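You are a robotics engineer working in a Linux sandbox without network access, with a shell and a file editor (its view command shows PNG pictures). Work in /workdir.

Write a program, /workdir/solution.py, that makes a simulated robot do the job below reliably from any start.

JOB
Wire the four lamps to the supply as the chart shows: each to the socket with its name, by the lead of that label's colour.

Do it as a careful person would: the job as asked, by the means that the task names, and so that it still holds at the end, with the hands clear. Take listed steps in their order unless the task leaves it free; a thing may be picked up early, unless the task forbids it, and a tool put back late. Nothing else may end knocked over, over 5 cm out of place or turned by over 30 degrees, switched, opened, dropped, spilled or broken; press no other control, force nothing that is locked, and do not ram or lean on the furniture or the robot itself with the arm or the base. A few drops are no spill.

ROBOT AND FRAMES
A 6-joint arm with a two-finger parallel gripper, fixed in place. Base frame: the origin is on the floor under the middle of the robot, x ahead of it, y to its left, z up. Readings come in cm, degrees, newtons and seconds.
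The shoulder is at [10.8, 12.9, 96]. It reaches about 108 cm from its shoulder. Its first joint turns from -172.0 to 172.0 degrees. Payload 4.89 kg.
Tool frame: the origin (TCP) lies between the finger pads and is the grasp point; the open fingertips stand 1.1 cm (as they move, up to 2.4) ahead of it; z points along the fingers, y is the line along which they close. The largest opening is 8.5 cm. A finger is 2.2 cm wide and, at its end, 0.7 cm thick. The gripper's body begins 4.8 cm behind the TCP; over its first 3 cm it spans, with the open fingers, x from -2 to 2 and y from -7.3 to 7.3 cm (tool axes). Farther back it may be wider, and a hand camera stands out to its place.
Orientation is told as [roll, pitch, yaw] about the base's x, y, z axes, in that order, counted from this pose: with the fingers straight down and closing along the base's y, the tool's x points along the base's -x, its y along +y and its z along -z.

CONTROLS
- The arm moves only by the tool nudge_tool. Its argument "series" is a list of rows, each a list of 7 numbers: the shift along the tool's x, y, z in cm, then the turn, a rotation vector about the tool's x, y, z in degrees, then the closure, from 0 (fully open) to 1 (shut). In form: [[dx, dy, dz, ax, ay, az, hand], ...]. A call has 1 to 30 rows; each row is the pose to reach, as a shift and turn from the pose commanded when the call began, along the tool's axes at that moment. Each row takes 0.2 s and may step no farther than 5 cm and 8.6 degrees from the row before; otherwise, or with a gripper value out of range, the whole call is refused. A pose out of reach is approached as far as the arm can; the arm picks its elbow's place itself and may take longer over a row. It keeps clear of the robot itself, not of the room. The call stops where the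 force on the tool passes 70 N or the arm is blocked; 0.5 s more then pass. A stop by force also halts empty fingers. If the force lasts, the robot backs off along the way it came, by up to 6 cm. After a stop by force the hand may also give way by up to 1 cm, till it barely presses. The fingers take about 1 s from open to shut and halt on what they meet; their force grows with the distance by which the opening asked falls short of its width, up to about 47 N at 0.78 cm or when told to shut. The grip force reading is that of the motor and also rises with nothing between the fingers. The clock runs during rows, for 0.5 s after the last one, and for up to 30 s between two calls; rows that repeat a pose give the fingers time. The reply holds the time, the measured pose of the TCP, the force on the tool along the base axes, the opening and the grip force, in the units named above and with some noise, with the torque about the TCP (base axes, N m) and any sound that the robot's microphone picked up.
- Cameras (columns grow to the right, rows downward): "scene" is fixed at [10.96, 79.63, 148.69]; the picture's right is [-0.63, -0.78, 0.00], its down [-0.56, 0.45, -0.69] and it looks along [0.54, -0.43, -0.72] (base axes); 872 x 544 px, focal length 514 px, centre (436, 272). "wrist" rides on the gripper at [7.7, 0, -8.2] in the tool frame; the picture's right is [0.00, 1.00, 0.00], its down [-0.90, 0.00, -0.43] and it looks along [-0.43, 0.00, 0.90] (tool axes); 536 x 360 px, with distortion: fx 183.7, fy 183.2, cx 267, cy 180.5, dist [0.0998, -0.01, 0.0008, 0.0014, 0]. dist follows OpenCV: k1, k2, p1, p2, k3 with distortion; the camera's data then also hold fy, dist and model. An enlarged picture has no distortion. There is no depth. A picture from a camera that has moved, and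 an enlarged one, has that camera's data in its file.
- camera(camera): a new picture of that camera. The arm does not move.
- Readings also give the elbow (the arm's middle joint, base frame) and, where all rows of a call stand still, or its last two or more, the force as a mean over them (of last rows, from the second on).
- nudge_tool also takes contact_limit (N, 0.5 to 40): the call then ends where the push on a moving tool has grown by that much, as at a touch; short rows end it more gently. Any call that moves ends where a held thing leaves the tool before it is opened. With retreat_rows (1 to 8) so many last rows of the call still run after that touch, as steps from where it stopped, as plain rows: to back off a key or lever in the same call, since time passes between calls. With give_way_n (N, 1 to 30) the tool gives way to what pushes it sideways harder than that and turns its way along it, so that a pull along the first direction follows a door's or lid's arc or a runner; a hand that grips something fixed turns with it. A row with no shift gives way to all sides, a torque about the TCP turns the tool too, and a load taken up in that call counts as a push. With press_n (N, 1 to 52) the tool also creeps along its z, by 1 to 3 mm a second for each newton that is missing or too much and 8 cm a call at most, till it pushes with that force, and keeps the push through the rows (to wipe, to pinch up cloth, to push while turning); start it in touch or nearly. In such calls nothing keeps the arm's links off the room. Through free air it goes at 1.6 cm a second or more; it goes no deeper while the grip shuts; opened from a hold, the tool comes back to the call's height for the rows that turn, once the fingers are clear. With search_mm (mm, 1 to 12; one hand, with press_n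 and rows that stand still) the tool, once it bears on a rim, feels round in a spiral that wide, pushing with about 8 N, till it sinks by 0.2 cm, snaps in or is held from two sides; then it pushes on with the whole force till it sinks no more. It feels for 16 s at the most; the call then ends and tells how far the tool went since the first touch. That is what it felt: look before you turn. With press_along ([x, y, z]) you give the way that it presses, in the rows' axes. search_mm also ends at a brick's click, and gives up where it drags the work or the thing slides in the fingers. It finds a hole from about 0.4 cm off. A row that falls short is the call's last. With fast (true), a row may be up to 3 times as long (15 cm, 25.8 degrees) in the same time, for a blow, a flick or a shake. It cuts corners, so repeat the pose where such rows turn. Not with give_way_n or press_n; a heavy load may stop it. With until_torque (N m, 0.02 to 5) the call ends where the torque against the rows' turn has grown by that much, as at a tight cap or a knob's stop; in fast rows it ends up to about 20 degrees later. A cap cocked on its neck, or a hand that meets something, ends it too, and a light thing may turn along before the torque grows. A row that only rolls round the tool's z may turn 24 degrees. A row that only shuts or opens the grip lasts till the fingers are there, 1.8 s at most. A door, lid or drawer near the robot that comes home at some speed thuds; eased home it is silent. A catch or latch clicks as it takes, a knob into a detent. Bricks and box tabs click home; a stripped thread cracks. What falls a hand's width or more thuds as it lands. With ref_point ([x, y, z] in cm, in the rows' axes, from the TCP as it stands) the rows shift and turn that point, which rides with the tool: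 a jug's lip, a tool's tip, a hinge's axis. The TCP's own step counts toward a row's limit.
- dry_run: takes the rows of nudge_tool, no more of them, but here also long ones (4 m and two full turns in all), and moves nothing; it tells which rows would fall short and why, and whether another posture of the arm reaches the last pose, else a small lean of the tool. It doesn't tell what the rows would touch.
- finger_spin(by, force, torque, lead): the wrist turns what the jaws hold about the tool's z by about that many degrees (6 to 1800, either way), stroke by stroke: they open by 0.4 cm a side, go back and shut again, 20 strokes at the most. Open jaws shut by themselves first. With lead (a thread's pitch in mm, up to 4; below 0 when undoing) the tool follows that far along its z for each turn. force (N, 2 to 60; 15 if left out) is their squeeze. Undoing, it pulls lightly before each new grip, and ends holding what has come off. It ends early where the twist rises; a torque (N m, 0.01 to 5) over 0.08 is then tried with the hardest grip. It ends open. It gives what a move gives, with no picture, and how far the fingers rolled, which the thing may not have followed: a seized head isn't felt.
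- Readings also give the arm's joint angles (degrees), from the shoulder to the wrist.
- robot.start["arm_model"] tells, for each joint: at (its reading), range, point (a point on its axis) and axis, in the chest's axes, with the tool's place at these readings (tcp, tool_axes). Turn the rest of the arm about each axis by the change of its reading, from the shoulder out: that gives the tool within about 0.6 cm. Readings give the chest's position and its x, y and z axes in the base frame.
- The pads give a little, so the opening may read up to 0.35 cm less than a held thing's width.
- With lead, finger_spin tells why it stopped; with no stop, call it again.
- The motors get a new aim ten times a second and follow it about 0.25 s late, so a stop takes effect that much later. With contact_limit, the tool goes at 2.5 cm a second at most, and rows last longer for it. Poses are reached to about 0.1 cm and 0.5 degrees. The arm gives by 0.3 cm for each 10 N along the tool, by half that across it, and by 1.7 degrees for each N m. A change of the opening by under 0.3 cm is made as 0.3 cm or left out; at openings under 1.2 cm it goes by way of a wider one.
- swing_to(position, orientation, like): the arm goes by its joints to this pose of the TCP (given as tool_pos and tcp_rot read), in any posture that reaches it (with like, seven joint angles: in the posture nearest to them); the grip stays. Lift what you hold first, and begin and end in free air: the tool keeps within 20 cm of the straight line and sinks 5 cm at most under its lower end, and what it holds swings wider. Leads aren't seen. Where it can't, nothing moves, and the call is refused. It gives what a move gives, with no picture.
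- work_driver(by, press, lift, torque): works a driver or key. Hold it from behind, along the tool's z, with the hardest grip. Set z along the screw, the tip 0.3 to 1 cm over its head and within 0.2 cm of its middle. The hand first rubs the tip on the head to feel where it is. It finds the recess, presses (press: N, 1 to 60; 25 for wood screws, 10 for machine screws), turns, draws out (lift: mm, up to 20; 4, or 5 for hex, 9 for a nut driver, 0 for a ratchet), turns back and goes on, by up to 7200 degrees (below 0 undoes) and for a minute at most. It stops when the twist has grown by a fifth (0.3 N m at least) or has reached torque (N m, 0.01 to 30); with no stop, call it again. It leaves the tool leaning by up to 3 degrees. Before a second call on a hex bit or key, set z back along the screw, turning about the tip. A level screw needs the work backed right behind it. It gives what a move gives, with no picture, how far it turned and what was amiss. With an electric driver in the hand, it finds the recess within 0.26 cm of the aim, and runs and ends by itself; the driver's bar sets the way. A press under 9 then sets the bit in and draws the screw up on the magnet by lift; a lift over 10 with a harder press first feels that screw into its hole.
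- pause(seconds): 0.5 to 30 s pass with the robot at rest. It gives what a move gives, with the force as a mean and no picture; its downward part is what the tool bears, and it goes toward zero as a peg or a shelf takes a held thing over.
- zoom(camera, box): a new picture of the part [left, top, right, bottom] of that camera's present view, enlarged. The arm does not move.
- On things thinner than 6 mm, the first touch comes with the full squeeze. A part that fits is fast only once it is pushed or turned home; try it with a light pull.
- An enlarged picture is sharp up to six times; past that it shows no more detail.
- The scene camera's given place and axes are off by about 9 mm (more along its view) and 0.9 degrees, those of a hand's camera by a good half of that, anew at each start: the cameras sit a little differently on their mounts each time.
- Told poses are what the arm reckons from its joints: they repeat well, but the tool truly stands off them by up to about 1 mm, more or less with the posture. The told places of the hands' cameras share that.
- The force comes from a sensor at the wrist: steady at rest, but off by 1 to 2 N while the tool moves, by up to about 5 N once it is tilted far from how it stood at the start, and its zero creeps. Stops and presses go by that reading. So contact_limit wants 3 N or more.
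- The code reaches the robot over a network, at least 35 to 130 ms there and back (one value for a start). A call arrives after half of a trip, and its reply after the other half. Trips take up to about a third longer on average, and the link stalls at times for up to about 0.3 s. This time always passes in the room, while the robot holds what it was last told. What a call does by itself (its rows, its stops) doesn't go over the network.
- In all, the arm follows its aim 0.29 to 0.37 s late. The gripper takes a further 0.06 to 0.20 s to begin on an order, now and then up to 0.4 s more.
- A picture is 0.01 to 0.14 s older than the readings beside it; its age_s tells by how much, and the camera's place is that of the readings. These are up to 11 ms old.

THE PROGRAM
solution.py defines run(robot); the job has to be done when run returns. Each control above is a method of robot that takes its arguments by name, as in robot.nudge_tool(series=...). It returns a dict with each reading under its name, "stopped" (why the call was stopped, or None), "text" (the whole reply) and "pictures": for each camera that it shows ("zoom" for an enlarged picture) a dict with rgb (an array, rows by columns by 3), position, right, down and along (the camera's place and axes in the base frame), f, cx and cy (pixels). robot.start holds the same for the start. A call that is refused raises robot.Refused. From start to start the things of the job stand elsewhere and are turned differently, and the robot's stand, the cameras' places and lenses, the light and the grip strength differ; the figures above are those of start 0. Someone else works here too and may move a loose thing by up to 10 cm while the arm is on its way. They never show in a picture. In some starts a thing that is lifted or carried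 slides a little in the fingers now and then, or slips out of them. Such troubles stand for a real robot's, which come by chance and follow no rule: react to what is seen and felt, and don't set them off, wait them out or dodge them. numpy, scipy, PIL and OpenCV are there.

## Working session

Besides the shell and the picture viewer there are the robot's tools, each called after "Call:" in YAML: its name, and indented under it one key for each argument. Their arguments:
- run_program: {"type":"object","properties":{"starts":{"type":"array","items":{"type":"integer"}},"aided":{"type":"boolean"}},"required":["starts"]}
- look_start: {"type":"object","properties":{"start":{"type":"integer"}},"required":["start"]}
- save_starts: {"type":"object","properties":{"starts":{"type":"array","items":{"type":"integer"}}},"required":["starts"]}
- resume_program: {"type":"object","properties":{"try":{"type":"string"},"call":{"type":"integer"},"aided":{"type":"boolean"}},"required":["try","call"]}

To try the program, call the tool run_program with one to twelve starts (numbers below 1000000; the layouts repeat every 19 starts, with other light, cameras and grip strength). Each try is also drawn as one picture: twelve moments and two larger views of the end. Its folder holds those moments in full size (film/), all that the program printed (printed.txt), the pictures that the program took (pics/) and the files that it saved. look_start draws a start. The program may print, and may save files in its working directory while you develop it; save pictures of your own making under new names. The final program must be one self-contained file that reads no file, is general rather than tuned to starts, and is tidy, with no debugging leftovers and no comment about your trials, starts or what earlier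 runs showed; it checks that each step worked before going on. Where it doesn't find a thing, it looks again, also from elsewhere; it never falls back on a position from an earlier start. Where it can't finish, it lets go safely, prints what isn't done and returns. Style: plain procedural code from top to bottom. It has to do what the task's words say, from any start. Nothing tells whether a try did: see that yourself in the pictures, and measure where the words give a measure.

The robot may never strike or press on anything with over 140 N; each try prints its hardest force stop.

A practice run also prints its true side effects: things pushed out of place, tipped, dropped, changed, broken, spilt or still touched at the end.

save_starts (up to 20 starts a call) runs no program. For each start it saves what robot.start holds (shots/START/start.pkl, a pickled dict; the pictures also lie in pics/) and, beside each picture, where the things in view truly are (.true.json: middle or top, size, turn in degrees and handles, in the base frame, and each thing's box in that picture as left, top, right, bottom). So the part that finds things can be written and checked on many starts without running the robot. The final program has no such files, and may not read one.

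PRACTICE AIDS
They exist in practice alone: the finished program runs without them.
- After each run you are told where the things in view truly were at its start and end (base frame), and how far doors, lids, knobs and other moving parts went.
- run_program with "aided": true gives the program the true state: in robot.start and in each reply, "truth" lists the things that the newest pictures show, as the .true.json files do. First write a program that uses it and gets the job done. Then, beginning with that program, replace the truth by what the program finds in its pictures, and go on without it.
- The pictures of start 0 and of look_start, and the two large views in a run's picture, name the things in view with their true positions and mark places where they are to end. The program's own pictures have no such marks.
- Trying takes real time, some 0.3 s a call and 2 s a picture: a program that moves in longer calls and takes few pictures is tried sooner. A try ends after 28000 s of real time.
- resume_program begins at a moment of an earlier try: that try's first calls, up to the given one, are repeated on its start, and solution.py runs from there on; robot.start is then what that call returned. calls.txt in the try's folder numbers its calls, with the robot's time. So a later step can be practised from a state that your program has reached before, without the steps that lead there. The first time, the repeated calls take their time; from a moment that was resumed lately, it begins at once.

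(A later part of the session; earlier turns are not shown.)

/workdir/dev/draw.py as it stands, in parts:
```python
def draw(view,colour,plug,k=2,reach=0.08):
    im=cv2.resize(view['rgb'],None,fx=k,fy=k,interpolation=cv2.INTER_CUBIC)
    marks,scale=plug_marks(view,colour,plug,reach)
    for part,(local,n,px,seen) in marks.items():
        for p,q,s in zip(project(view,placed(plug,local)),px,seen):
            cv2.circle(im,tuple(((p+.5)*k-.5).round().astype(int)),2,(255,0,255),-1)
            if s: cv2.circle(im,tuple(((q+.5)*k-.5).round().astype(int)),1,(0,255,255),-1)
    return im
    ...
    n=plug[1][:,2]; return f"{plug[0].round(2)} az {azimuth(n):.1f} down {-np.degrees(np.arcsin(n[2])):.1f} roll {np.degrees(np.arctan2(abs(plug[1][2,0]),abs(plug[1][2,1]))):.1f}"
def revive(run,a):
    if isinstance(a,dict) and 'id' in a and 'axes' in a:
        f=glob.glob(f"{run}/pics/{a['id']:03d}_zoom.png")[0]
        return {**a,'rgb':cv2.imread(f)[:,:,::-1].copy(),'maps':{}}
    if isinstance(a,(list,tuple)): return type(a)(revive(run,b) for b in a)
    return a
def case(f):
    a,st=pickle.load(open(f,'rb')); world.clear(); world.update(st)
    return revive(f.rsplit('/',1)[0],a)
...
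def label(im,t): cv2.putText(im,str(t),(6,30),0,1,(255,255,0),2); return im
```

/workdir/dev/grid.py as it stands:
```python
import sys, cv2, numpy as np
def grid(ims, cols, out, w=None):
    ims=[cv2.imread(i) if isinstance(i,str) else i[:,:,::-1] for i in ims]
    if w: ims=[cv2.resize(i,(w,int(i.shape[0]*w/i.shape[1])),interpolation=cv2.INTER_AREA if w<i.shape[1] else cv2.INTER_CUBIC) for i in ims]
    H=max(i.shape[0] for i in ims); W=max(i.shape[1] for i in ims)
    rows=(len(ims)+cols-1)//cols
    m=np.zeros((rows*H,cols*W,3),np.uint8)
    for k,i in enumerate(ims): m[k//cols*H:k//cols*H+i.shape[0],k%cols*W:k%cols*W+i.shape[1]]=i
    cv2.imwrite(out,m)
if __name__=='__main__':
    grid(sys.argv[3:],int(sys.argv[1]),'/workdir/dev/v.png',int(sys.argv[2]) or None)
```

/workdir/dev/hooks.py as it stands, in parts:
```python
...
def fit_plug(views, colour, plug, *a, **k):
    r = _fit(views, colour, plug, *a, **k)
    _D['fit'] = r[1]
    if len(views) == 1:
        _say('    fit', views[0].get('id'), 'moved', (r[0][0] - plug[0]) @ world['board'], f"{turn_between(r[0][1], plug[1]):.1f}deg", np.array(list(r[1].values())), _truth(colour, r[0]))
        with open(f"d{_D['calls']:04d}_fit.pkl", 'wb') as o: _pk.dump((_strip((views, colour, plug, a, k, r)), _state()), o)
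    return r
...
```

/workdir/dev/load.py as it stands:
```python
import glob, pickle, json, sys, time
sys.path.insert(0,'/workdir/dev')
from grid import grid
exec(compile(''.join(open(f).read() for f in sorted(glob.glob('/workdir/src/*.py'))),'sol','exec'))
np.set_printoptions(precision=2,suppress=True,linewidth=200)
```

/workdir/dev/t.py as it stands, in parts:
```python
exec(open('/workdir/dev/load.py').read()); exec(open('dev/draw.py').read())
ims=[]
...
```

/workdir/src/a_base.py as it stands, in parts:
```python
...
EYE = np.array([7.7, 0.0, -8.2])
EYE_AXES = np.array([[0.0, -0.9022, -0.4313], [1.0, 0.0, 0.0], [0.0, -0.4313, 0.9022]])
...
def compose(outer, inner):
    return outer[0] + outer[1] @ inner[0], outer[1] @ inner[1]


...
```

```bash
cd /workdir && python3 - <<'E'
import re
s=open('dev/draw.py').read()
s=s.replace('''        f=glob.glob(f"{run}/pics/{a['id']:03d}_zoom.png")[0]
''','''        if run not in _IDX: _IDX[run]=[(f,json.load(open(f))) for f in sorted(glob.glob(f"{run}/pics/*_zoom.json"))]
        at=compose(a['tool'],(EYE,EYE_AXES))[0] if 'tool' in a else a['at']
        f=min(_IDX[run],key=lambda e:np.linalg.norm(at-e[1]['position'])+abs(e[1]['f']-a['f'][0])+abs(e[1]['cx']-a['c'][0])+abs(e[1]['cy']-a['c'][1]))[0][:-4]+'png'
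''').replace('def revive','_IDX={}\ndef revive')
open('dev/draw.py','w').write(s)
E
ls runs/012_start1/pics/*.png | xargs -n1 basename | tr '\n' ' '; grep zoom runs/012_start1/calls.txt | awk '{printf $1" "}'
cat > dev/t1.py <<'E'
exec(open('/workdir/dev/load.py').read()); exec(open('dev/draw.py').read())
ims=[]
for n in (55,60,95,100):
    v,c,h,t=case(f'runs/012_start1/d{n:04d}_pose_in_hand.pkl')
    plug=compose(v['tool'],h)
    p,b=fit_plug([v],c,plug,(0.15*t, 0.15, 0.15*t, 0.7, 2*t, 0.7),v['tool'][1])
    ims.append(label(draw(v,c,p),n))
grid(ims,2,'dev/v.png',900)
E
python3 dev/t1.py
```

```text
000_scene.png 000_wrist.png 001_zoom.png 003_zoom.png 004_zoom.png 005_zoom.png 006_zoom.png 007_zoom.png 008_zoom.png 009_zoom.png 011_zoom.png 012_zoom.png 014_zoom.png 017_zoom.png 019_zoom.png 022_zoom.png 024_zoom.png 027_zoom.png 030_zoom.png 031_zoom.png 033_zoom.png 035_zoom.png 038_zoom.png 040_zoom.png 043_zoom.png 053_zoom.png 055_zoom.png 057_zoom.png 060_zoom.png 062_zoom.png 066_zoom.png 072_zoom.png 098_zoom.png 099_zoom.png 102_zoom.png 104_zoom.png 106_zoom.png 109_zoom.png 111_zoom.png 114_zoom.png 120_zoom.png 153_zoom.png 190_zoom.png 235_zoom.png 237_zoom.png 239_zoom.png 242_zoom.png 244_zoom.png 253_zoom.png 255_zoom.png 257_zoom.png 259_zoom.png 261_zoom.png 265_zoom.png 270_zoom.png 284_zoom.png 285_zoom.png 287_zoom.png 289_zoom.png 292_zoom.png 294_zoom.png 296_zoom.png 299_zoom.png 304_zoom.png 318_zoom.png 319_zoom.png 322_zoom.png 324_zoom.png 326_zoom.png 328_zoom.png 330_zoom.png 334_zoom.png 337_zoom.png 339_zoom.png 341_zoom.png 343_zoom.png 346_zoom.png 352_zoom.png 1 3 4 5 6 7 8 9 10 11 13 15 17 19 21 23 25 26 28 30 32 34 36 44 46 48 50 52 55 60 81 82 84 86 88 90 92 95 100 129 162 202 204 206 208 210 218 220 222 224 226 229 234 247 248 250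 252 254 256 258 261 265 279 280 282 284 286 288 290 294 296 298 300 302 305 310 
```

View /workdir/dev/v.png

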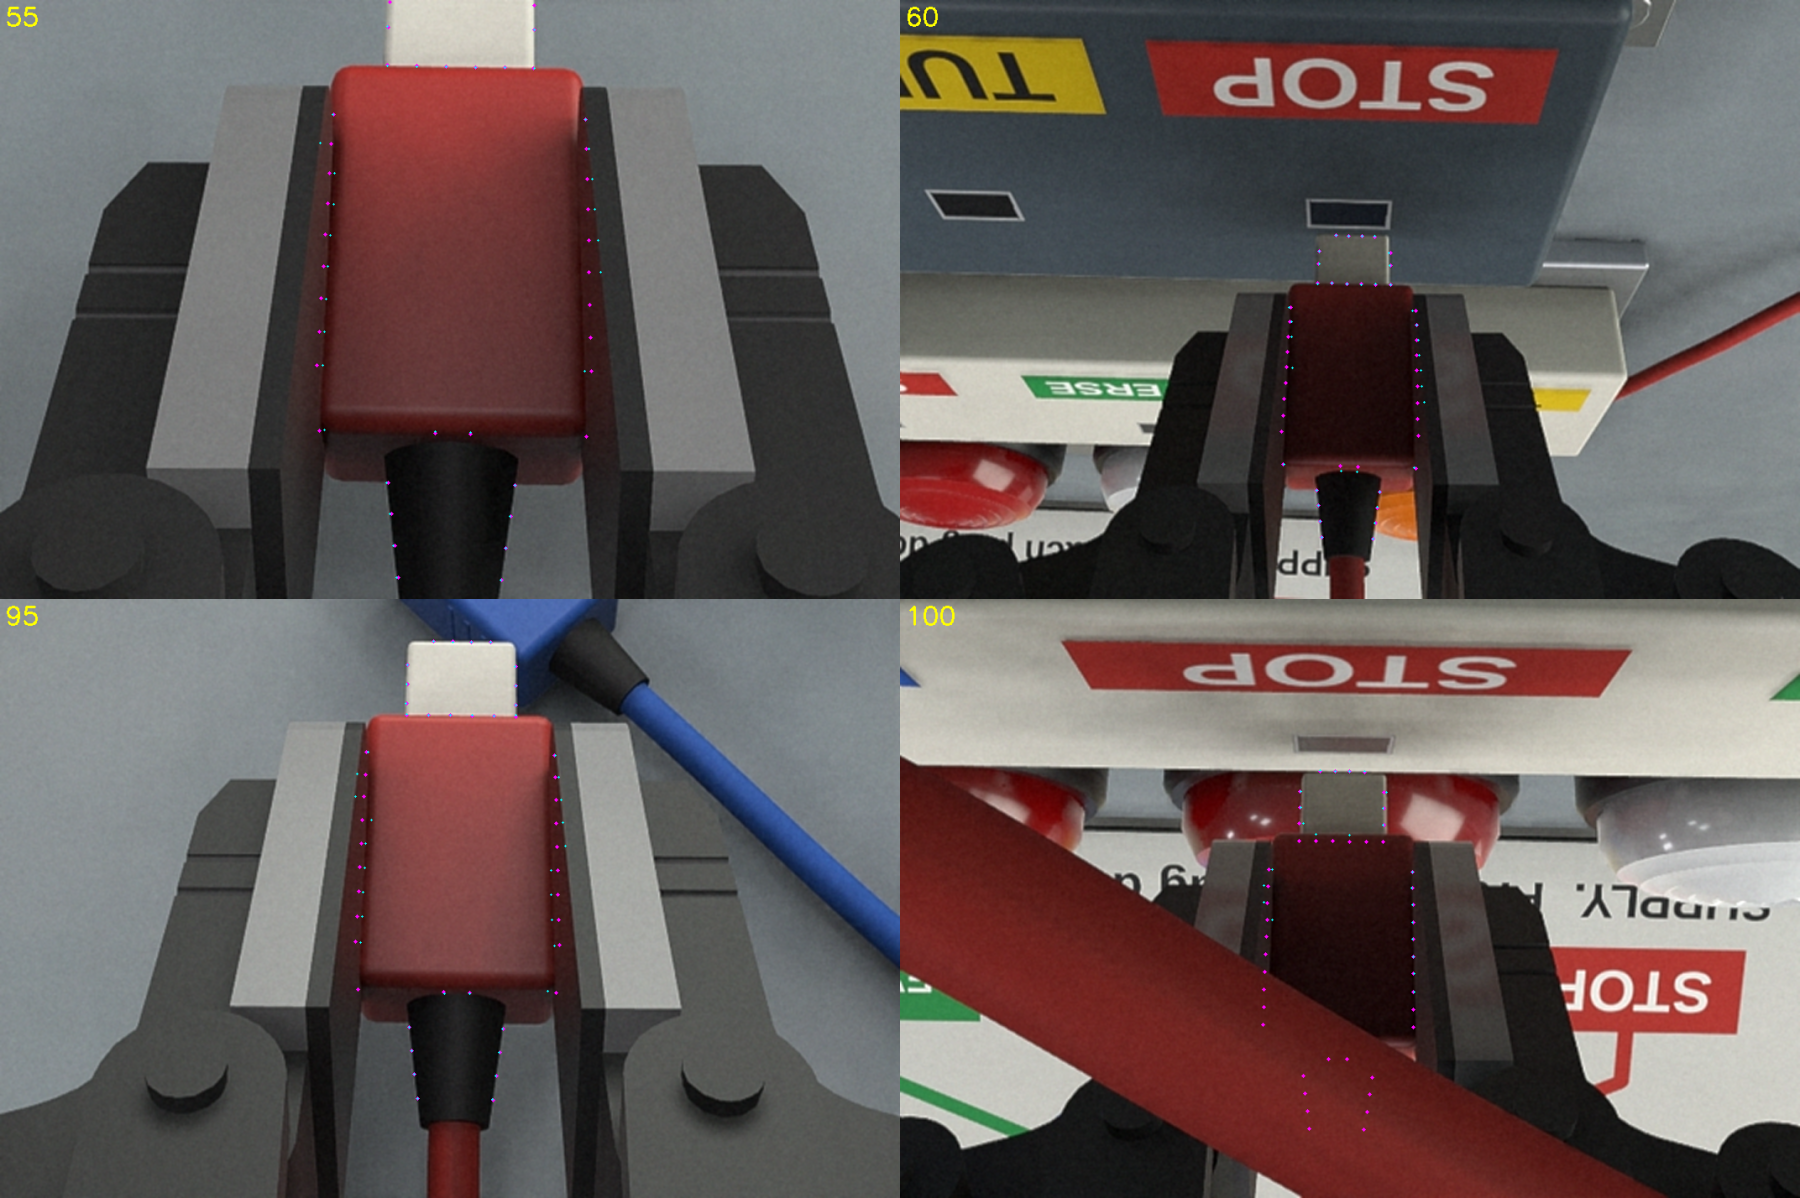

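```bash
cd /workdir && grep -n "search_mm\|press_n" dev/*.py | head; ls runs; grep -l "search\|spiral\|felt" runs/*/printed.txt; for f in dev/e5.py dev/e6.py dev/e7.py; do echo "--- $f"; cat $f; done
```

```text
dev/e7.py:24:        if search: r = robot.nudge_tool(series=[[0, 0, 0, 0, 0, 0, 1.0]] * 3, press_n=30, search_mm=search, press_along=[float(x) for x in R.T @ -UP])
002_start1
003_start0
004_start0
005_start0
006_start0
007_start0
008_start0
010_start0
011_start0
011_start19
012_start1
--- dev/e5.py
def run(robot):
    note(robot.start); print(robot.start['text'])
    for k in range(9):
        p, R = pose()
        r = note(robot.nudge_tool(series=[[*[float(x) for x in R.T @ [0, 0, -0.25]], 0, 0, 0, 1.0]]*3)); brief('push')
        if r['contact_force'][2] > 58: break
    print(r['text'])
    S['scene'] = list(robot.camera(camera='scene')['pictures'].values())[0]
    plugs(robot, 'red')
    for k in range(18):
        p, R = pose()
        r = note(robot.nudge_tool(series=[[*[float(x) for x in R.T @ [0, 0, 0.4]], 0, 0, 0, 1.0]]*3)); brief('pull')
        if r['tool_pos'][2] > 81.3: break
    plugs(robot, 'red')
--- dev/e6.py
U, V = az(-45), az(45)
sup = np.array([57.59, 29.40, 78.5]); lam = np.array([66.46, 38.29, 77.7])
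def uv(u, v, z=74.7):
    p = sup + u * U + v * V; p[2] = z; return p
def hold_move(robot, c, Rp, G, **kw):
    """bring the held plug to centre c, axes Rp; G=(pos, axes) of the plug in the tool."""
    R = Rp @ G[1].T
    return move(robot, c - R @ G[0], R, **kw)
def plug_R(head, down):
    d = az(head) * np.cos(np.radians(down)) - UP * np.sin(np.radians(down)); w = np.cross(UP, az(head))
    return np.column_stack([w, np.cross(d, w), d])
def in_hand(c, Rp):
    p, R = pose(); return R.T @ (c - p), R.T @ Rp
def insert(robot, sock, G, colour):
    Rp = plug_R(-135, 90)
    hold_move(robot, sock + [0, 0, 2.3 + 1.0], Rp, G, step=2); brief('hover')
    hold_move(robot, sock + [0, 0, 2.3 + 0.4], Rp, G, step=1); brief('hover')
    plugs(robot, colour, 'hover', sock, 4)
    pic = shot(robot, 'wrist', 'hover'); zoom_at(robot, 'wrist', pic, sock + [0, 0, 1], 4, 'hover')
    for k in range(16):
        p, R = pose()
        note(robot.nudge_tool(series=[[*[float(x) for x in R.T @ [0, 0, -0.25]], 0, 0, 0, 1.0]]+[[*[float(x) for x in R.T @ [0, 0, -0.25]], 0, 0, 0, 1.0]]*2)); brief('push')
        if S['r']['contact_force'][2] > 40: break
    plugs(robot, colour, 'in', sock, 4)
    zoom_at(robot, 'wrist', shot(robot, 'wrist', 'hover'), sock + [0, 0, 1], 4, 'in')
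def run(robot):
    note(robot.start); S['hand'] = 0.73
    S['scene'] = list(robot.camera(camera='scene')['pictures'].values())[0]
    c = np.array([38.2, 43.95, 74.7])
    p, R = grasp_pose(c + 0.1 * V, -135, 60); move(robot, p, R)
    grip(robot, 1.0); brief('regrasp'); t = plugs(robot, 'red')
    t = min(t, key=lambda t: np.linalg.norm(t['centre'] - c))
    pic = shot(robot, 'wrist', 'held'); zoom_at(robot, 'wrist', pic, c, 4, 'held')
    G = in_hand(np.array(t['centre']), plug_R(-135, 0)); print(G)
    hold_move(robot, c + [0, 0, 5], plug_R(-135, 0), G, step=2)
    hold_move(robot, c + [0, 0, 12], plug_R(-135, 90), G, step=2); plugs(robot, 'red')
    sock = lam + 4 * U - [0, 0, 0.25]
    hold_move(robot, sock + [0, 0, 9], plug_R(-135, 90), G, step=2); plugs(robot, 'red')
    insert(robot, sock, G, 'red')
    for k in range(18):
        p, R = pose()
        r = note(robot.nudge_tool(series=[[*[float(x) for x in R.T @ [0, 0, 0.4]], 0, 0, 0, 1.0]]*3)); brief('pull')
        if r['tool_pos'][2] > 81.3: break
--- dev/e7.py
U, V = az(-45), az(45)
sup = np.array([57.59, 29.40, 78.5]); lam = np.array([66.46, 38.29, 77.7])
def uv(u, v, z=74.7):
    p = sup + u * U + v * V; p[2] = z; return p
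def hold_move(robot, c, Rp, G, **kw):
    """bring the held plug to centre c, axes Rp; G=(pos, axes) of the plug in the tool."""
    R = Rp @ G[1].T
    return move(robot, c - R @ G[0], R, **kw)
def plug_R(head, down):
    d = az(head) * np.cos(np.radians(down)) - UP * np.sin(np.radians(down)); w = np.cross(UP, az(head))
    return np.column_stack([w, np.cross(d, w), d])
def in_hand(c, Rp):
    p, R = pose(); return R.T @ (c - p), R.T @ Rp
def run(robot):
    note(robot.start); S['hand'] = 1.0
    G = (np.array([-0.576, 0.0, 2.253]), np.array([[0, .8678, .497], [-1, 0, 0], [0, -.497, .8678]]))
    sock = np.array([69.3, 35.43, 77.4])
    def trial(du, dv, pitch, yaw, search):
        Rp = plug_R(-135 + yaw, 90 + pitch)
        tip = sock + du * U + dv * V + [0, 0, 0.3]
        hold_move(robot, tip - 2.3 * Rp[:, 2], Rp, G, step=1)
        hold_move(robot, tip - 2.3 * Rp[:, 2], Rp, G, step=1)
        p, R = pose(); t = S['r']['t']
        if search: r = robot.nudge_tool(series=[[0, 0, 0, 0, 0, 0, 1.0]] * 3, press_n=30, search_mm=search, press_along=[float(x) for x in R.T @ -UP])
        else:
            r = robot.nudge_tool(series=rows_to(p - [0, 0, 2.1], R, 1.0, step=0.25))
        S['r'] = r; q = pose()[0] - p
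        print((du, dv, pitch, yaw, search), 'went', np.round([q @ U, q @ V, q[2]], 2), 'F', r['contact_force'], r.get('heard'), round(r['t'] - t, 1), 's', r['stopped'], [k + ':' + str(r[k]) for k in r if k not in robot.start and k not in ('heard', 'mean force')])
        p, R = pose()
        r = note(robot.nudge_tool(series=rows_to(p + [0, 0, 2.8], R, 1.0, step=0.4)))
    for a in [(0, 0, 0, 0, 0), (0, .1, 0, 0, 0), (0, .2, 0, 0, 0), (0, -.1, 0, 0, 0), (0, -.2, 0, 0, 0), (.1, 0, 0, 0, 0), (-.2, 0, 0, 0, 0), (0, 0, 4, 0, 0), (0, 0, -4, 0, 0), (0, 0, -8, 0, 0), (0, 0, 0, 6, 0),
              (0, 0, 0, 0, 4), (0, .3, 0, 0, 4), (.1, -.3, 0, 0, 4), (.1, .2, -4, 2, 4), (0, -.2, 4, 0, 4)]:
        trial(*a)
    hold_move(robot, sock + [0, 0, 2.6], plug_R(-135, 90), G, step=1)
    plugs(robot, 'red')
```

```bash
cd /workdir && cat runs/012_start1/printed.txt | cut -c1-200 | sed -n '150,400p' | grep -v "  fit "
```

```text
[ 168  221.9]       step [-0.  -0.  -0.3] at [ 4.03 10.    7.06] F [-2.78 -1.67  7.62] 1.81
[ 169  223.3]       step [-0.   -0.01 -0.3 ] at [4.03 9.98 7.05] F [-3.1  -2.21 13.57] 1.81
[ 170  224.6]       step [-0.01 -0.02 -0.3 ] at [4.04 9.97 7.04] F [-3.63 -2.96 19.53] 1.81
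[ 171  225.9]       step [-0.01 -0.03 -0.45] at [4.03 9.94 7.03] F [-2.27 -3.37 26.65] 1.81
[ 172  227.0]       step [ 0.04 -0.01  1.25] at [ 4.03 10.01  7.06] F [-2.68  1.    4.3 ] 1.81
[ 172  227.0] press -> False 0.74 
[ 173  227.9]       step [0.   0.   0.76] at [ 4.03 10.    7.72] F [-2.48 -0.91  1.8 ] 1.81
[ 176  231.9] line_up -> err [0.06 0.07 0.  ] 0.6 
[ 177  233.0]       step [0. 0. 0.] at [ 4.16 10.14  7.69] F [-2.6  -0.78  1.32] 1.81
[ 178  234.3]       step [ 0.   0.  -0.6] at [ 4.16 10.14  7.12] F [-2.8  -0.74  1.55] 1.81
[ 179  235.6]       step [-0.   0.  -0.3] at [ 4.16 10.11  7.06] F [-2.93 -1.55  6.01] 1.81
[ 180  236.9]       step [-0.   -0.01 -0.3 ] at [ 4.16 10.09  7.05] F [-3.29 -2.47 12.3 ] 1.81
[ 181  238.2]       step [-0.01 -0.02 -0.3 ] at [ 4.16 10.07  7.04] F [-3.85 -3.14 16.76] 1.81
[ 182  239.6]       step [-0.01 -0.03 -0.45] at [ 4.16 10.04  7.03] F [-2.97 -0.99 25.32] 1.81
[ 183  240.7]       step [ 0.03 -0.04  1.26] at [ 4.18 10.    7.08] F [-2.62 -0.77  2.5 ] 1.81
[ 183  240.7] press -> False 0.76 
[ 184  241.6]       step [0.   0.   0.74] at [4.16 9.99 7.77] F [-2.69 -0.7   1.2 ] 1.81
[ 187  245.6] line_up -> err [ 0.02 -0.05  0.09] 0.6 
[ 188  246.7]       step [0. 0. 0.] at [3.98 9.95 7.79] F [-2.44 -0.5   1.57] 1.81
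[ 189  248.0]       step [ 0.    0.   -0.68] at [3.96 9.92 7.09] F [-2.63 -0.89  2.95] 1.81
[ 190  249.3]       step [-0.  -0.  -0.3] at [3.96 9.9  7.08] F [-2.89 -1.65  7.84] 1.81
[ 191  250.6]       step [-0.01 -0.01 -0.3 ] at [3.97 9.9  7.07] F [-3.29 -2.3  13.81] 1.81
[ 192  251.9]       step [-0.01 -0.02 -0.3 ] at [3.96 9.87 7.06] F [-1.63 -1.96 19.73] 1.81
[ 193  253.2]       step [ 0.01 -0.02 -0.45] at [3.99 9.83 7.02] F [-3.32 -3.5  28.05] 1.81
[ 194  254.4]       step [ 0.01 -0.06  1.23] at [3.96 9.78 7.07] F [-1.7   0.15  4.5 ] 1.81
[ 194  254.4] press -> False 0.73 
[ 195  255.3]       step [0.   0.   0.77] at [3.95 9.79 7.7 ] F [-2.55 -0.7   1.5 ] 1.81
[ 196  257.0] resting_place -> [15.  -9.   0.7] head 120 down -0 roll 0 
[ 206  277.4] plug_in -> [10.56 -8.    0.96] head 60 down -2 roll 89 | err [0.06 0.09 0.14] tilt 90 (1.1s)
[ 206  277.4] choose_grasp -> fit False cost 3.5 w 1.4 open 3.0 held [-0.16 -0.    2.09] a -25.0 yaw 0.0 gap 0.30 
[ 211  286.9] take -> True width 1.41 
[ 212  288.2] resting_place -> [15.   -9.    0.94] head 120 down 0 roll 90 
[ 214  291.2]   ! nudge_tool stopped in row 2: the held thing left the tool; the commanded pose is now the measured one None F [2.6, 1.0, -1.2] w 0.0
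[ 222  304.5] plug_in -> [12.4  -9.28  0.73] head 100 down -2 roll 7 | err [0.06 0.09 0.11] tilt 90 (1.3s)
[ 222  304.5] choose_grasp -> fit True cost 1.4 w 1.8 open 3.4 held [-0.46  0.    2.48] a 48.0 yaw -0.0 gap 0.30 
[ 227  315.1] take -> True width 1.85 
[ 229  316.5] pose_in_hand -> [-0.67  0.07  2.66] a 43.4 yaw 0.2 gap 0.17 (1.2s)
[ 233  327.5] line_up -> err [-0.02 -0.02  0.  ] 0.4 
[ 234  327.5] pose_in_hand -> [-0.66  0.    2.66] a 43.4 yaw 0.4 gap 0.18 (1.2s)
[ 234  327.5] socket_shift -> [0.06 0.05 0.02] 
[ 235  330.2] line_up -> err [-0.   -0.02 -0.07] 0.6 
[ 236  331.3]       step [0. 0. 0.] at [ 4.02 10.15  7.36] F [-3.47 -0.84  1.61] 1.81
[ 237  332.6]       step [ 0.    0.   -0.54] at [ 4.07 10.15  6.99] F [-3.35 -1.1   4.83] 1.81
[ 238  333.9]       step [ 0.  -0.  -0.3] at [ 4.06 10.15  6.78] F [-3.92 -1.3   7.42] 1.81
[ 239  335.2]       step [-0.01 -0.01 -0.3 ] at [ 4.06 10.13  6.65] F [-4.08 -1.59  9.73] 1.81
[ 240  336.5]       step [-0.01 -0.01 -0.3 ] at [ 4.06 10.11  6.52] F [-3.95 -2.49 13.37] 1.81
[ 241  337.9]       step [-0.01 -0.02 -0.3 ] at [ 4.06 10.11  6.29] F [-4.06 -2.17 15.65] 1.81
[ 242  337.9]   ! nudge_tool None snap F [-4.2, 1.2, 16.0] w 1.81
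[ 242  339.2]       step [-0.01 -0.02 -0.3 ] at [ 4.02 10.11  5.99] F [-3.3  -1.79 15.58] 1.81
[ 243  340.3]       step [0.02 0.01 0.64] at [ 4.03 10.13  6.03] F [-3.47 -0.06  2.7 ] 1.81
[ 243  340.3] press -> True -0.02 
[ 245  343.3] connect -> ======= lamp red True (13.7s)
[ 245  343.3] connect ======= supply green
[ 248  346.1] survey -> [[24.9, 4.5], [20.8, 2.2]] 
[ 254  353.1] plug_in -> [20.74  2.15  0.75] head 31 down -0 roll 1 | err [0.03 0.23 0.13] tilt 90 (1.5s)
[ 254  353.1] choose_grasp -> fit True cost 1.4 w 1.8 open 3.4 held [-0.34  0.    2.38] a 48.0 yaw 0.0 gap 0.30 
[ 259  362.4] take -> True width 1.81 
[ 261  363.8] pose_in_hand -> [-0.4   0.01  2.49] a 47.9 yaw 0.3 gap 0.34 
[ 264  371.9] line_up -> err [0.01 0.01 0.  ] 0.5 
[ 265  371.9] pose_in_hand -> [-0.38 -0.01  2.5 ] a 47.4 yaw -0.3 gap 0.35 
[ 265  371.9] socket_shift -> [ 0.02 -0.02  0.01] 
[ 268  376.3] line_up -> err [0.   0.06 0.03] 0.6 
[ 269  377.4]       step [0. 0. 0.] at [ 9.01 -1.96  8.47] F [-3.08 -0.76  1.24] 1.81
[ 270  378.7]       step [ 0.    0.   -0.64] at [ 9.03 -1.89  7.85] F [-3.18  2.    2.73] 1.81
[ 271  380.0]       step [-0.    0.03 -0.3 ] at [ 9.04 -1.89  7.69] F [-3.6   2.4   5.73] 1.81
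[ 272  381.4]       step [-0.01  0.04 -0.3 ] at [ 9.05 -1.86  7.54] F [-2.64  1.22 10.12] 1.81
[ 273  382.7]       step [ 0.01  0.02 -0.3 ] at [ 9.05 -1.88  7.26] F [-3.57  0.   12.31] 1.81
[ 274  382.7]   ! nudge_tool None snap F [-3.4, 2.0, 13.0] w 1.81
[ 274  384.0]       step [-0.01  0.01 -0.3 ] at [ 9.04 -1.89  7.04] F [-2.99 -0.59 12.57] 1.81
[ 275  385.1]       step [ 0.03 -0.04  0.38] at [ 9.04 -1.89  7.04] F [-3.81  2.84  4.8 ] 1.81
[ 275  385.1] press -> True -0.03 
[ 277  388.6] connect -> ======= supply green True (3.1s)
[ 277  388.6] connect ======= lamp green
[ 280  391.1] survey -> [[24.5, 3.1]] 
[ 286  397.9] plug_in -> [24.41  3.01  0.9 ] head 71 down 10 roll 1 | err [0.02 0.11 0.08] tilt 80 (1.4s)
[ 286  397.9] choose_grasp -> fit True cost 0.0 w 1.8 open 3.4 held [-0.32  0.    2.1 ] a 60.0 yaw -0.0 gap 0.30 
[ 290  406.2] take -> False width 3.49 
[ 298  417.4] plug_in -> [24.3   3.06  0.66] head 65 down 0 roll 1 | err [0.06 0.16 0.04] tilt 90 (1.0s)
[ 298  417.4] choose_grasp -> fit True cost 2.2 w 1.8 open 3.4 held [-0.35  0.    2.39] a 48.0 yaw 0.0 gap 0.30 
[ 303  426.9] take -> True width 1.81 
[ 305  428.2] pose_in_hand -> [-0.35  0.01  2.42] a 47.5 yaw 0.4 gap 0.31 
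[ 309  437.7] line_up -> err [-0.04 -0.04  0.04] 0.4 
[ 310  437.7] pose_in_hand -> [-0.33  0.01  2.42] a 46.9 yaw -0.1 gap 0.32 (1.2s)
[ 310  437.7] socket_shift -> [0.07 0.08 0.01] 
[ 313  443.0] line_up -> err [0.06 0.   0.06] 0.5 
[ 314  444.1]       step [0. 0. 0.] at [-3.86 10.7   7.65] F [-3.03 -0.56  1.28] 1.81
[ 315  445.4]       step [ 0.    0.   -0.66] at [-3.97 10.75  7.14] F [-2.71  0.56  4.28] 1.81
[ 316  446.7]       step [ 0.    0.01 -0.3 ] at [-3.93 10.74  6.99] F [-3.02 -1.59  7.08] 1.81
[ 317  448.0]       step [ 0.   -0.01 -0.3 ] at [-3.95 10.72  6.81] F [-3.1  -2.12  9.81] 1.81
[ 318  449.4]       step [-0.   -0.02 -0.3 ] at [-3.97 10.7   6.75] F [-3.69 -1.27 14.27] 1.81
[ 319  450.7]       step [-0.01 -0.01 -0.3 ] at [-3.95 10.68  6.57] F [-3.45 -2.85 17.9 ] 1.81
[ 320  450.7]   ! nudge_tool None snap F [-3.2, 2.8, 17.5] w 1.81
[ 320  452.0]       step [-0.01 -0.03 -0.45] at [-3.93 10.68  6.19] F [-4.12 -0.15 17.78] 1.81
[ 321  453.1]       step [-0.05  0.03  0.82] at [-3.94 10.72  6.22] F [-0.85  0.85  4.5 ] 1.81
[ 321  453.1] press -> True -0.01 
[ 323  456.1] connect -> ======= lamp green True (5.6s)
Not done: the yellow lead is not in its supply socket.
Not done: the yellow lead is not in its lamp socket.
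Not done: the blue lead is not in its supply socket.
Not done: the blue lead is not in its lamp socket.
```

```bash
cd /workdir && cat runs/008_start0/printed.txt | cut -c1-330 | head -40; echo; cat runs/010_start0/printed.txt | cut -c1-330 | head -30
```

```text
regrasp 23.8 [39.38, 45.18, 76.32] [0.3, 60.2, 45.5] F [0.3, 0.9, 0.7] T [-0.02, 0.05, 0.02] w 1.8 47.0 q [41.2, 60.6, 0.0, 59.7, 60.3, 93.3, -2.1] None ['mean force:[0.35, 0.72, 0.6]']
    s [([38.2, 44.0, 74.7], -44.0, 90)]
(array([-0.57647538,  0.00276501,  2.25319074]), array([[ 0.00433686,  0.86776545,  0.49695504],
       [-0.99998787,  0.00260214,  0.004183  ],
       [ 0.00233672, -0.49696715,  0.86776621]]))
    s [([38.2, 43.9, 86.6], -45.0, 1), ([48.6, 47.9, 75.5], 46.0, 57)]
    s [([69.2, 35.6, 86.4], -45.0, 1), ([51.1, 46.3, 75.9], -46.0, 51)]
hover 34.6 [68.1, 34.34, 82.48] [-0.4, -30.1, 45.5] F [0.1, -0.5, 0.9] T [-0.02, 0.07, 0.01] w 1.8 47.0 q [12.7, 36.3, 0.0, 106.5, 169.0, 74.6, -29.1] None []
hover 35.6 [68.17, 34.3, 81.8] [-0.4, -29.5, 45.5] F [0.3, -0.9, 0.3] T [0.07, 0.07, 0.05] w 1.8 46.7 q [12.8, 37.0, 0.0, 106.2, 168.9, 74.9, -29.2] None []
    hover [([69.3, 35.4, 80.0], -45.0, 1), ([51.1, 46.3, 75.9], -46.0, 51)]
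push 37.3 [68.18, 34.3, 81.6] [-0.4, -29.6, 45.5] F [-0.2, -0.6, 1.1] T [-0.01, 0.06, 0.0] w 1.8 46.0 q [12.8, 37.3, 0.0, 106.2, 169.2, 74.9, -29.2] None ['mean force:[-0.11, -0.61, 1.15]']
push 38.6 [68.21, 34.29, 81.38] [-0.5, -29.7, 45.5] F [1.3, 0.0, 3.3] T [0.02, 0.09, 0.03] w 1.8 47.1 q [12.7, 37.6, 0.0, 106.3, 169.7, 74.8, -29.1] None ['mean force:[1.0, -0.07, 2.89]']
push 40.0 [68.19, 34.29, 81.2] [-0.5, -29.7, 45.5] F [1.0, -1.1, 4.0] T [0.12, 0.1, 0.1] w 1.8 46.7 q [12.7, 37.8, 0.0, 106.3, 169.9, 74.8, -29.2] None ['mean force:[0.77, -0.97, 4.08]']
push 41.3 [68.21, 34.28, 81.03] [-0.5, -29.8, 45.6] F [-0.7, -1.2, 6.7] T [0.13, 0.0, 0.05] w 1.8 47.1 q [12.7, 38.0, 0.0, 106.3, 170.3, 74.8, -29.2] None ['mean force:[-0.58, -1.18, 6.6]']
push 42.6 [68.21, 34.25, 80.95] [-0.1, -29.8, 44.9] F [-0.8, -0.8, 9.2] T [0.17, -0.01, 0.07] w 1.8 46.8 q [12.7, 38.1, 0.0, 106.3, 170.2, 74.7, -28.7] None ['mean force:[-1.14, -1.11, 9.64]']
push 44.0 [68.22, 34.25, 80.91] [-0.2, -29.9, 44.9] F [-0.4, -3.0, 13.0] T [0.24, -0.09, 0.06] w 1.8 46.9 q [12.7, 38.2, 0.0, 106.4, 170.7, 74.8, -28.6] None ['mean force:[-1.07, -2.38, 12.85]']
push 45.3 [68.22, 34.27, 80.49] [-0.2, -29.8, 44.9] F [0.8, -2.3, 10.5] T [0.14, -0.01, 0.05] w 1.8 46.9 q [12.7, 38.6, 0.0, 106.4, 171.0, 74.8, -28.6] None ['mean force:[-0.02, -1.63, 11.55]', 'heard:snap']
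push 46.6 [68.22, 34.26, 80.45] [0.0, -29.9, 44.9] F [-1.7, -1.5, 13.8] T [0.22, 0.03, 0.08] w 1.8 46.5 q [12.6, 38.7, 0.0, 106.4, 171.0, 74.6, -28.7] None ['mean force:[-1.59, -1.33, 13.68]']
push 47.9 [68.21, 34.25, 80.45] [-0.1, -30.1, 44.8] F [-3.3, -4.9, 19.6] T [0.23, 0.03, 0.05] w 1.8 46.6 q [12.6, 38.8, 0.0, 106.5, 171.4, 74.6, -28.6] None ['mean force:[-3.32, -5.04, 19.54]']
push 49.3 [68.21, 34.25, 80.44] [-0.1, -30.3, 44.8] F [-4.3, -5.5, 23.4] T [0.3, 0.04, 0.06] w 1.8 46.8 q [12.6, 38.8, 0.0, 106.6, 171.7, 74.5, -28.6] None ['mean force:[-4.3, -5.41, 23.43]']
push 50.6 [68.22, 34.24, 80.43] [-0.1, -30.4, 44.8] F [-4.9, -5.3, 29.4] T [0.32, 0.08, 0.07] w 1.8 47.3 q [12.5, 38.9, 0.0, 106.6, 171.9, 74.4, -28.6] None ['mean force:[-5.14, -5.53, 29.29]']
push 52.0 [68.22, 34.24, 80.42] [-0.1, -30.5, 44.9] F [-5.7, -5.2, 33.8] T [0.29, 0.14, 0.07] w 1.8 46.8 q [12.5, 38.9, 0.0, 106.6, 172.1, 74.3, -28.6] None ['mean force:[-5.93, -5.33, 33.53]']
push 53.3 [68.21, 34.24, 80.41] [-0.3, -30.9, 45.0] F [-6.8, -5.5, 39.7] T [0.34, 0.0, 0.08] w 1.8 46.8 q [12.5, 39.0, 0.0, 106.8, 172.7, 74.2, -28.7] None ['mean force:[-6.83, -5.42, 39.7]']
push 54.6 [68.21, 34.23, 80.39] [-0.3, -31.3, 45.1] F [-5.3, -3.3, 43.3] T [0.4, -0.05, 0.08] w 1.8 47.4 q [12.4, 39.1, 0.0, 107.0, 173.3, 74.0, -28.7] None ['mean force:[-5.18, -3.1, 43.36]']
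    in [([69.3, 35.4, 78.7], -45.0, 0), ([51.0, 46.2, 76.0], -59.0, 53)]
pull 56.4 [68.21, 34.23, 80.39] [-0.3, -31.2, 45.1] F [-5.9, -5.2, 35.9] T [0.43, -0.14, 0.1] w 1.8 46.7 q [12.4, 39.1, 0.0, 107.0, 173.2, 74.1, -28.7] None ['mean force:[-6.07, -5.25, 36.19]']
pull 57.7 [68.22, 34.25, 80.4] [-0.3, -30.8, 45.0] F [-4.1, -4.7, 28.1] T [0.34, -0.11, 0.09] w 1.8 47.3 q [12.5, 39.0, 0.0, 106.8, 172.6, 74.3, -28.6] None ['mean force:[-4.22, -4.62, 28.34]']
pull 59.0 [68.24, 34.27, 80.42] [-0.3, -30.5, 45.0] F [-3.4, -4.6, 21.8] T [0.23, -0.05, 0.07] w 1.8 46.8 q [12.6, 38.9, 0.0, 106.6, 172.0, 74.5, -28.6] None ['mean force:[-3.4, -4.6, 21.97]']
pull 60.4 [68.25, 34.29, 80.43] [-0.3, -30.0, 44.9] F [-1.5, -4.3, 13.8] T [0.13, -0.04, 0.05] w 1.8 46.9 q [12.7, 38.8, 0.0, 106.4, 171.3, 74.8, -28.6] None ['mean force:[-1.39, -4.3, 13.93]']
pull 61.7 [68.24, 34.27, 80.42] [-0.3, -29.8, 44.9] F [2.7, -2.0, 5.7] T [0.05, -0.01, 0.04] w 1.8 46.9 q [12.8, 38.7, 0.0, 106.3, 171.0, 74.9, -28.5] None ['mean force:[2.57, -1.88, 5.74]']
pull 63.0 [68.25, 34.28, 80.44] [-0.2, -29.4, 44.8] F [4.6, -1.8, -2.4] T [-0.02, 0.01, 0.03] w 1.8 46.2 q [12.8, 38.6, 0.0, 106.1, 170.4, 75.2, -28.5] None ['mean force:[4.47, -1.6, -1.95]']
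pull 64.3 [68.27, 34.3, 80.46] [-0.2, -29.0, 44.7] F [6.2, -1.2, -9.9] T [-0.09, 0.03, 0.01] w 1.8 47.0 q [12.9, 38.5, 0.0, 105.9, 169.8, 75.3, -28.5] None ['mean force:[6.44, -1.2, -9.64]']
pull 65.7 [68.27, 34.31, 81.27] [-0.2, -29.3, 44.8] F [3.8, -1.9, -0.9] T [-0.04, -0.02, -0.01] w 1.8 46.5 q [12.9, 37.7, 0.0, 106.0, 169.3, 75.2, -28.5] None ['mean force:[5.39, -1.4, -7.64]', 'heard:pop']
pull 67.0 [68.23, 34.32, 81.93] [0.0, -29.4, 44.8] F [0.5, -0.9, 0.6] T [0.06, 0.1, 0.04] w 1.8 46.5 q [12.8, 36.9, 0.0, 106.0, 168.4, 74.9, -28.6] None ['mean force:[0.35, -1.03, 0.51]']

(0, 0, 0, 0, 0) went [ 0.05 -0.02 -1.37] F [-1.5, -3.4, 16.0] snap 2.5 s None []
(0, 0.1, 0, 0, 0) went [ 0.1  -0.04 -1.22] F [-2.4, -3.2, 16.0] snap 2.6 s None []
(0, 0.2, 0, 0, 0) went [ 0.01 -0.08 -0.4 ] F [-6.3, -2.9, 36.5] None 2.5 s None []
(0, -0.1, 0, 0, 0) went [ 0.01 -0.04 -0.22] F [-7.6, 0.1, 39.4] None 2.5 s None []
(0, -0.2, 0, 0, 0) went [-0.01 -0.07 -0.24] F [-6.2, -1.9, 36.8] None 2.5 s None []
(0.1, 0, 0, 0, 0) went [-0.05 -0.01 -1.25] F [-1.7, 0.6, 15.7] snap 2.5 s None []
(-0.2, 0, 0, 0, 0) went [ 0.05 -0.08 -0.3 ] F [-6.4, -3.2, 36.3] None 2.6 s None []
(0, 0, 4, 0, 0) went [ 0.02 -0.08 -0.27] F [-6.8, -4.6, 37.3] None 2.6 s None []
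(0, 0, -4, 0, 0) went [ 0.04 -0.01 -0.91] F [-4.9, -2.0, 24.3] None 2.5 s None []
(0, 0, -8, 0, 0) went [ 0.04 -0.08 -0.36] F [-8.0, -3.5, 36.4] None 2.5 s None []
(0, 0, 0, 6, 0) went [ 0.06 -0.09 -0.31] F [-9.6, -4.6, 37.3] None 2.5 s None []
(0, 0, 0, 0, 4) went [ 0.1  -0.08 -1.4 ] F [-7.1, -5.3, 9.4] snap 4.3 s stopped in row 3: it sank and bears again, or is held from two sides; the commanded pose is now the measured one ['the tool went since the first touch:[-0.05, -0.05, -0.7]', 'stopped in row 3:it sank and bears again, or is held from two sides; the commanded 
(0, 0.3, 0, 0, 4) went [ 0.01 -0.28 -0.64] F [-1.1, -1.9, 22.2] None 17.7 s None ['the tool went since the first touch:[-0.21, -0.2, -0.22]']
(0.1, -0.3, 0, 0, 4) went [-0.59  0.34 -0.45] F [-3.4, -3.0, 8.4] None 17.5 s None ['the tool went since the first touch:[-0.21, 0.66, -0.02]']
(0.1, 0.2, -4, 2, 4) went [-0.13  0.07 -0.72] F [-2.4, -2.4, 1.3] None 7.7 s stopped in row 3: it sank and bears again, or is held from two sides; the commanded pose is now the measured one ['the tool went since the first touch:[-0.05, 0.05, -0.19]', 'stopped in row 3:it sank and bears again, or is held from two sides; the comma
(0, -0.2, 4, 0, 4) went [ 0.67 -0.15 -0.42] F [2.2, -3.3, 8.8] None 17.5 s None ['the tool went since the first touch:[0.33, -0.54, -0.01]']
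    s [([69.2, 35.4, 80.1], -45.0, 8), ([51.0, 46.2, 76.0], -60.0, 53)]
```

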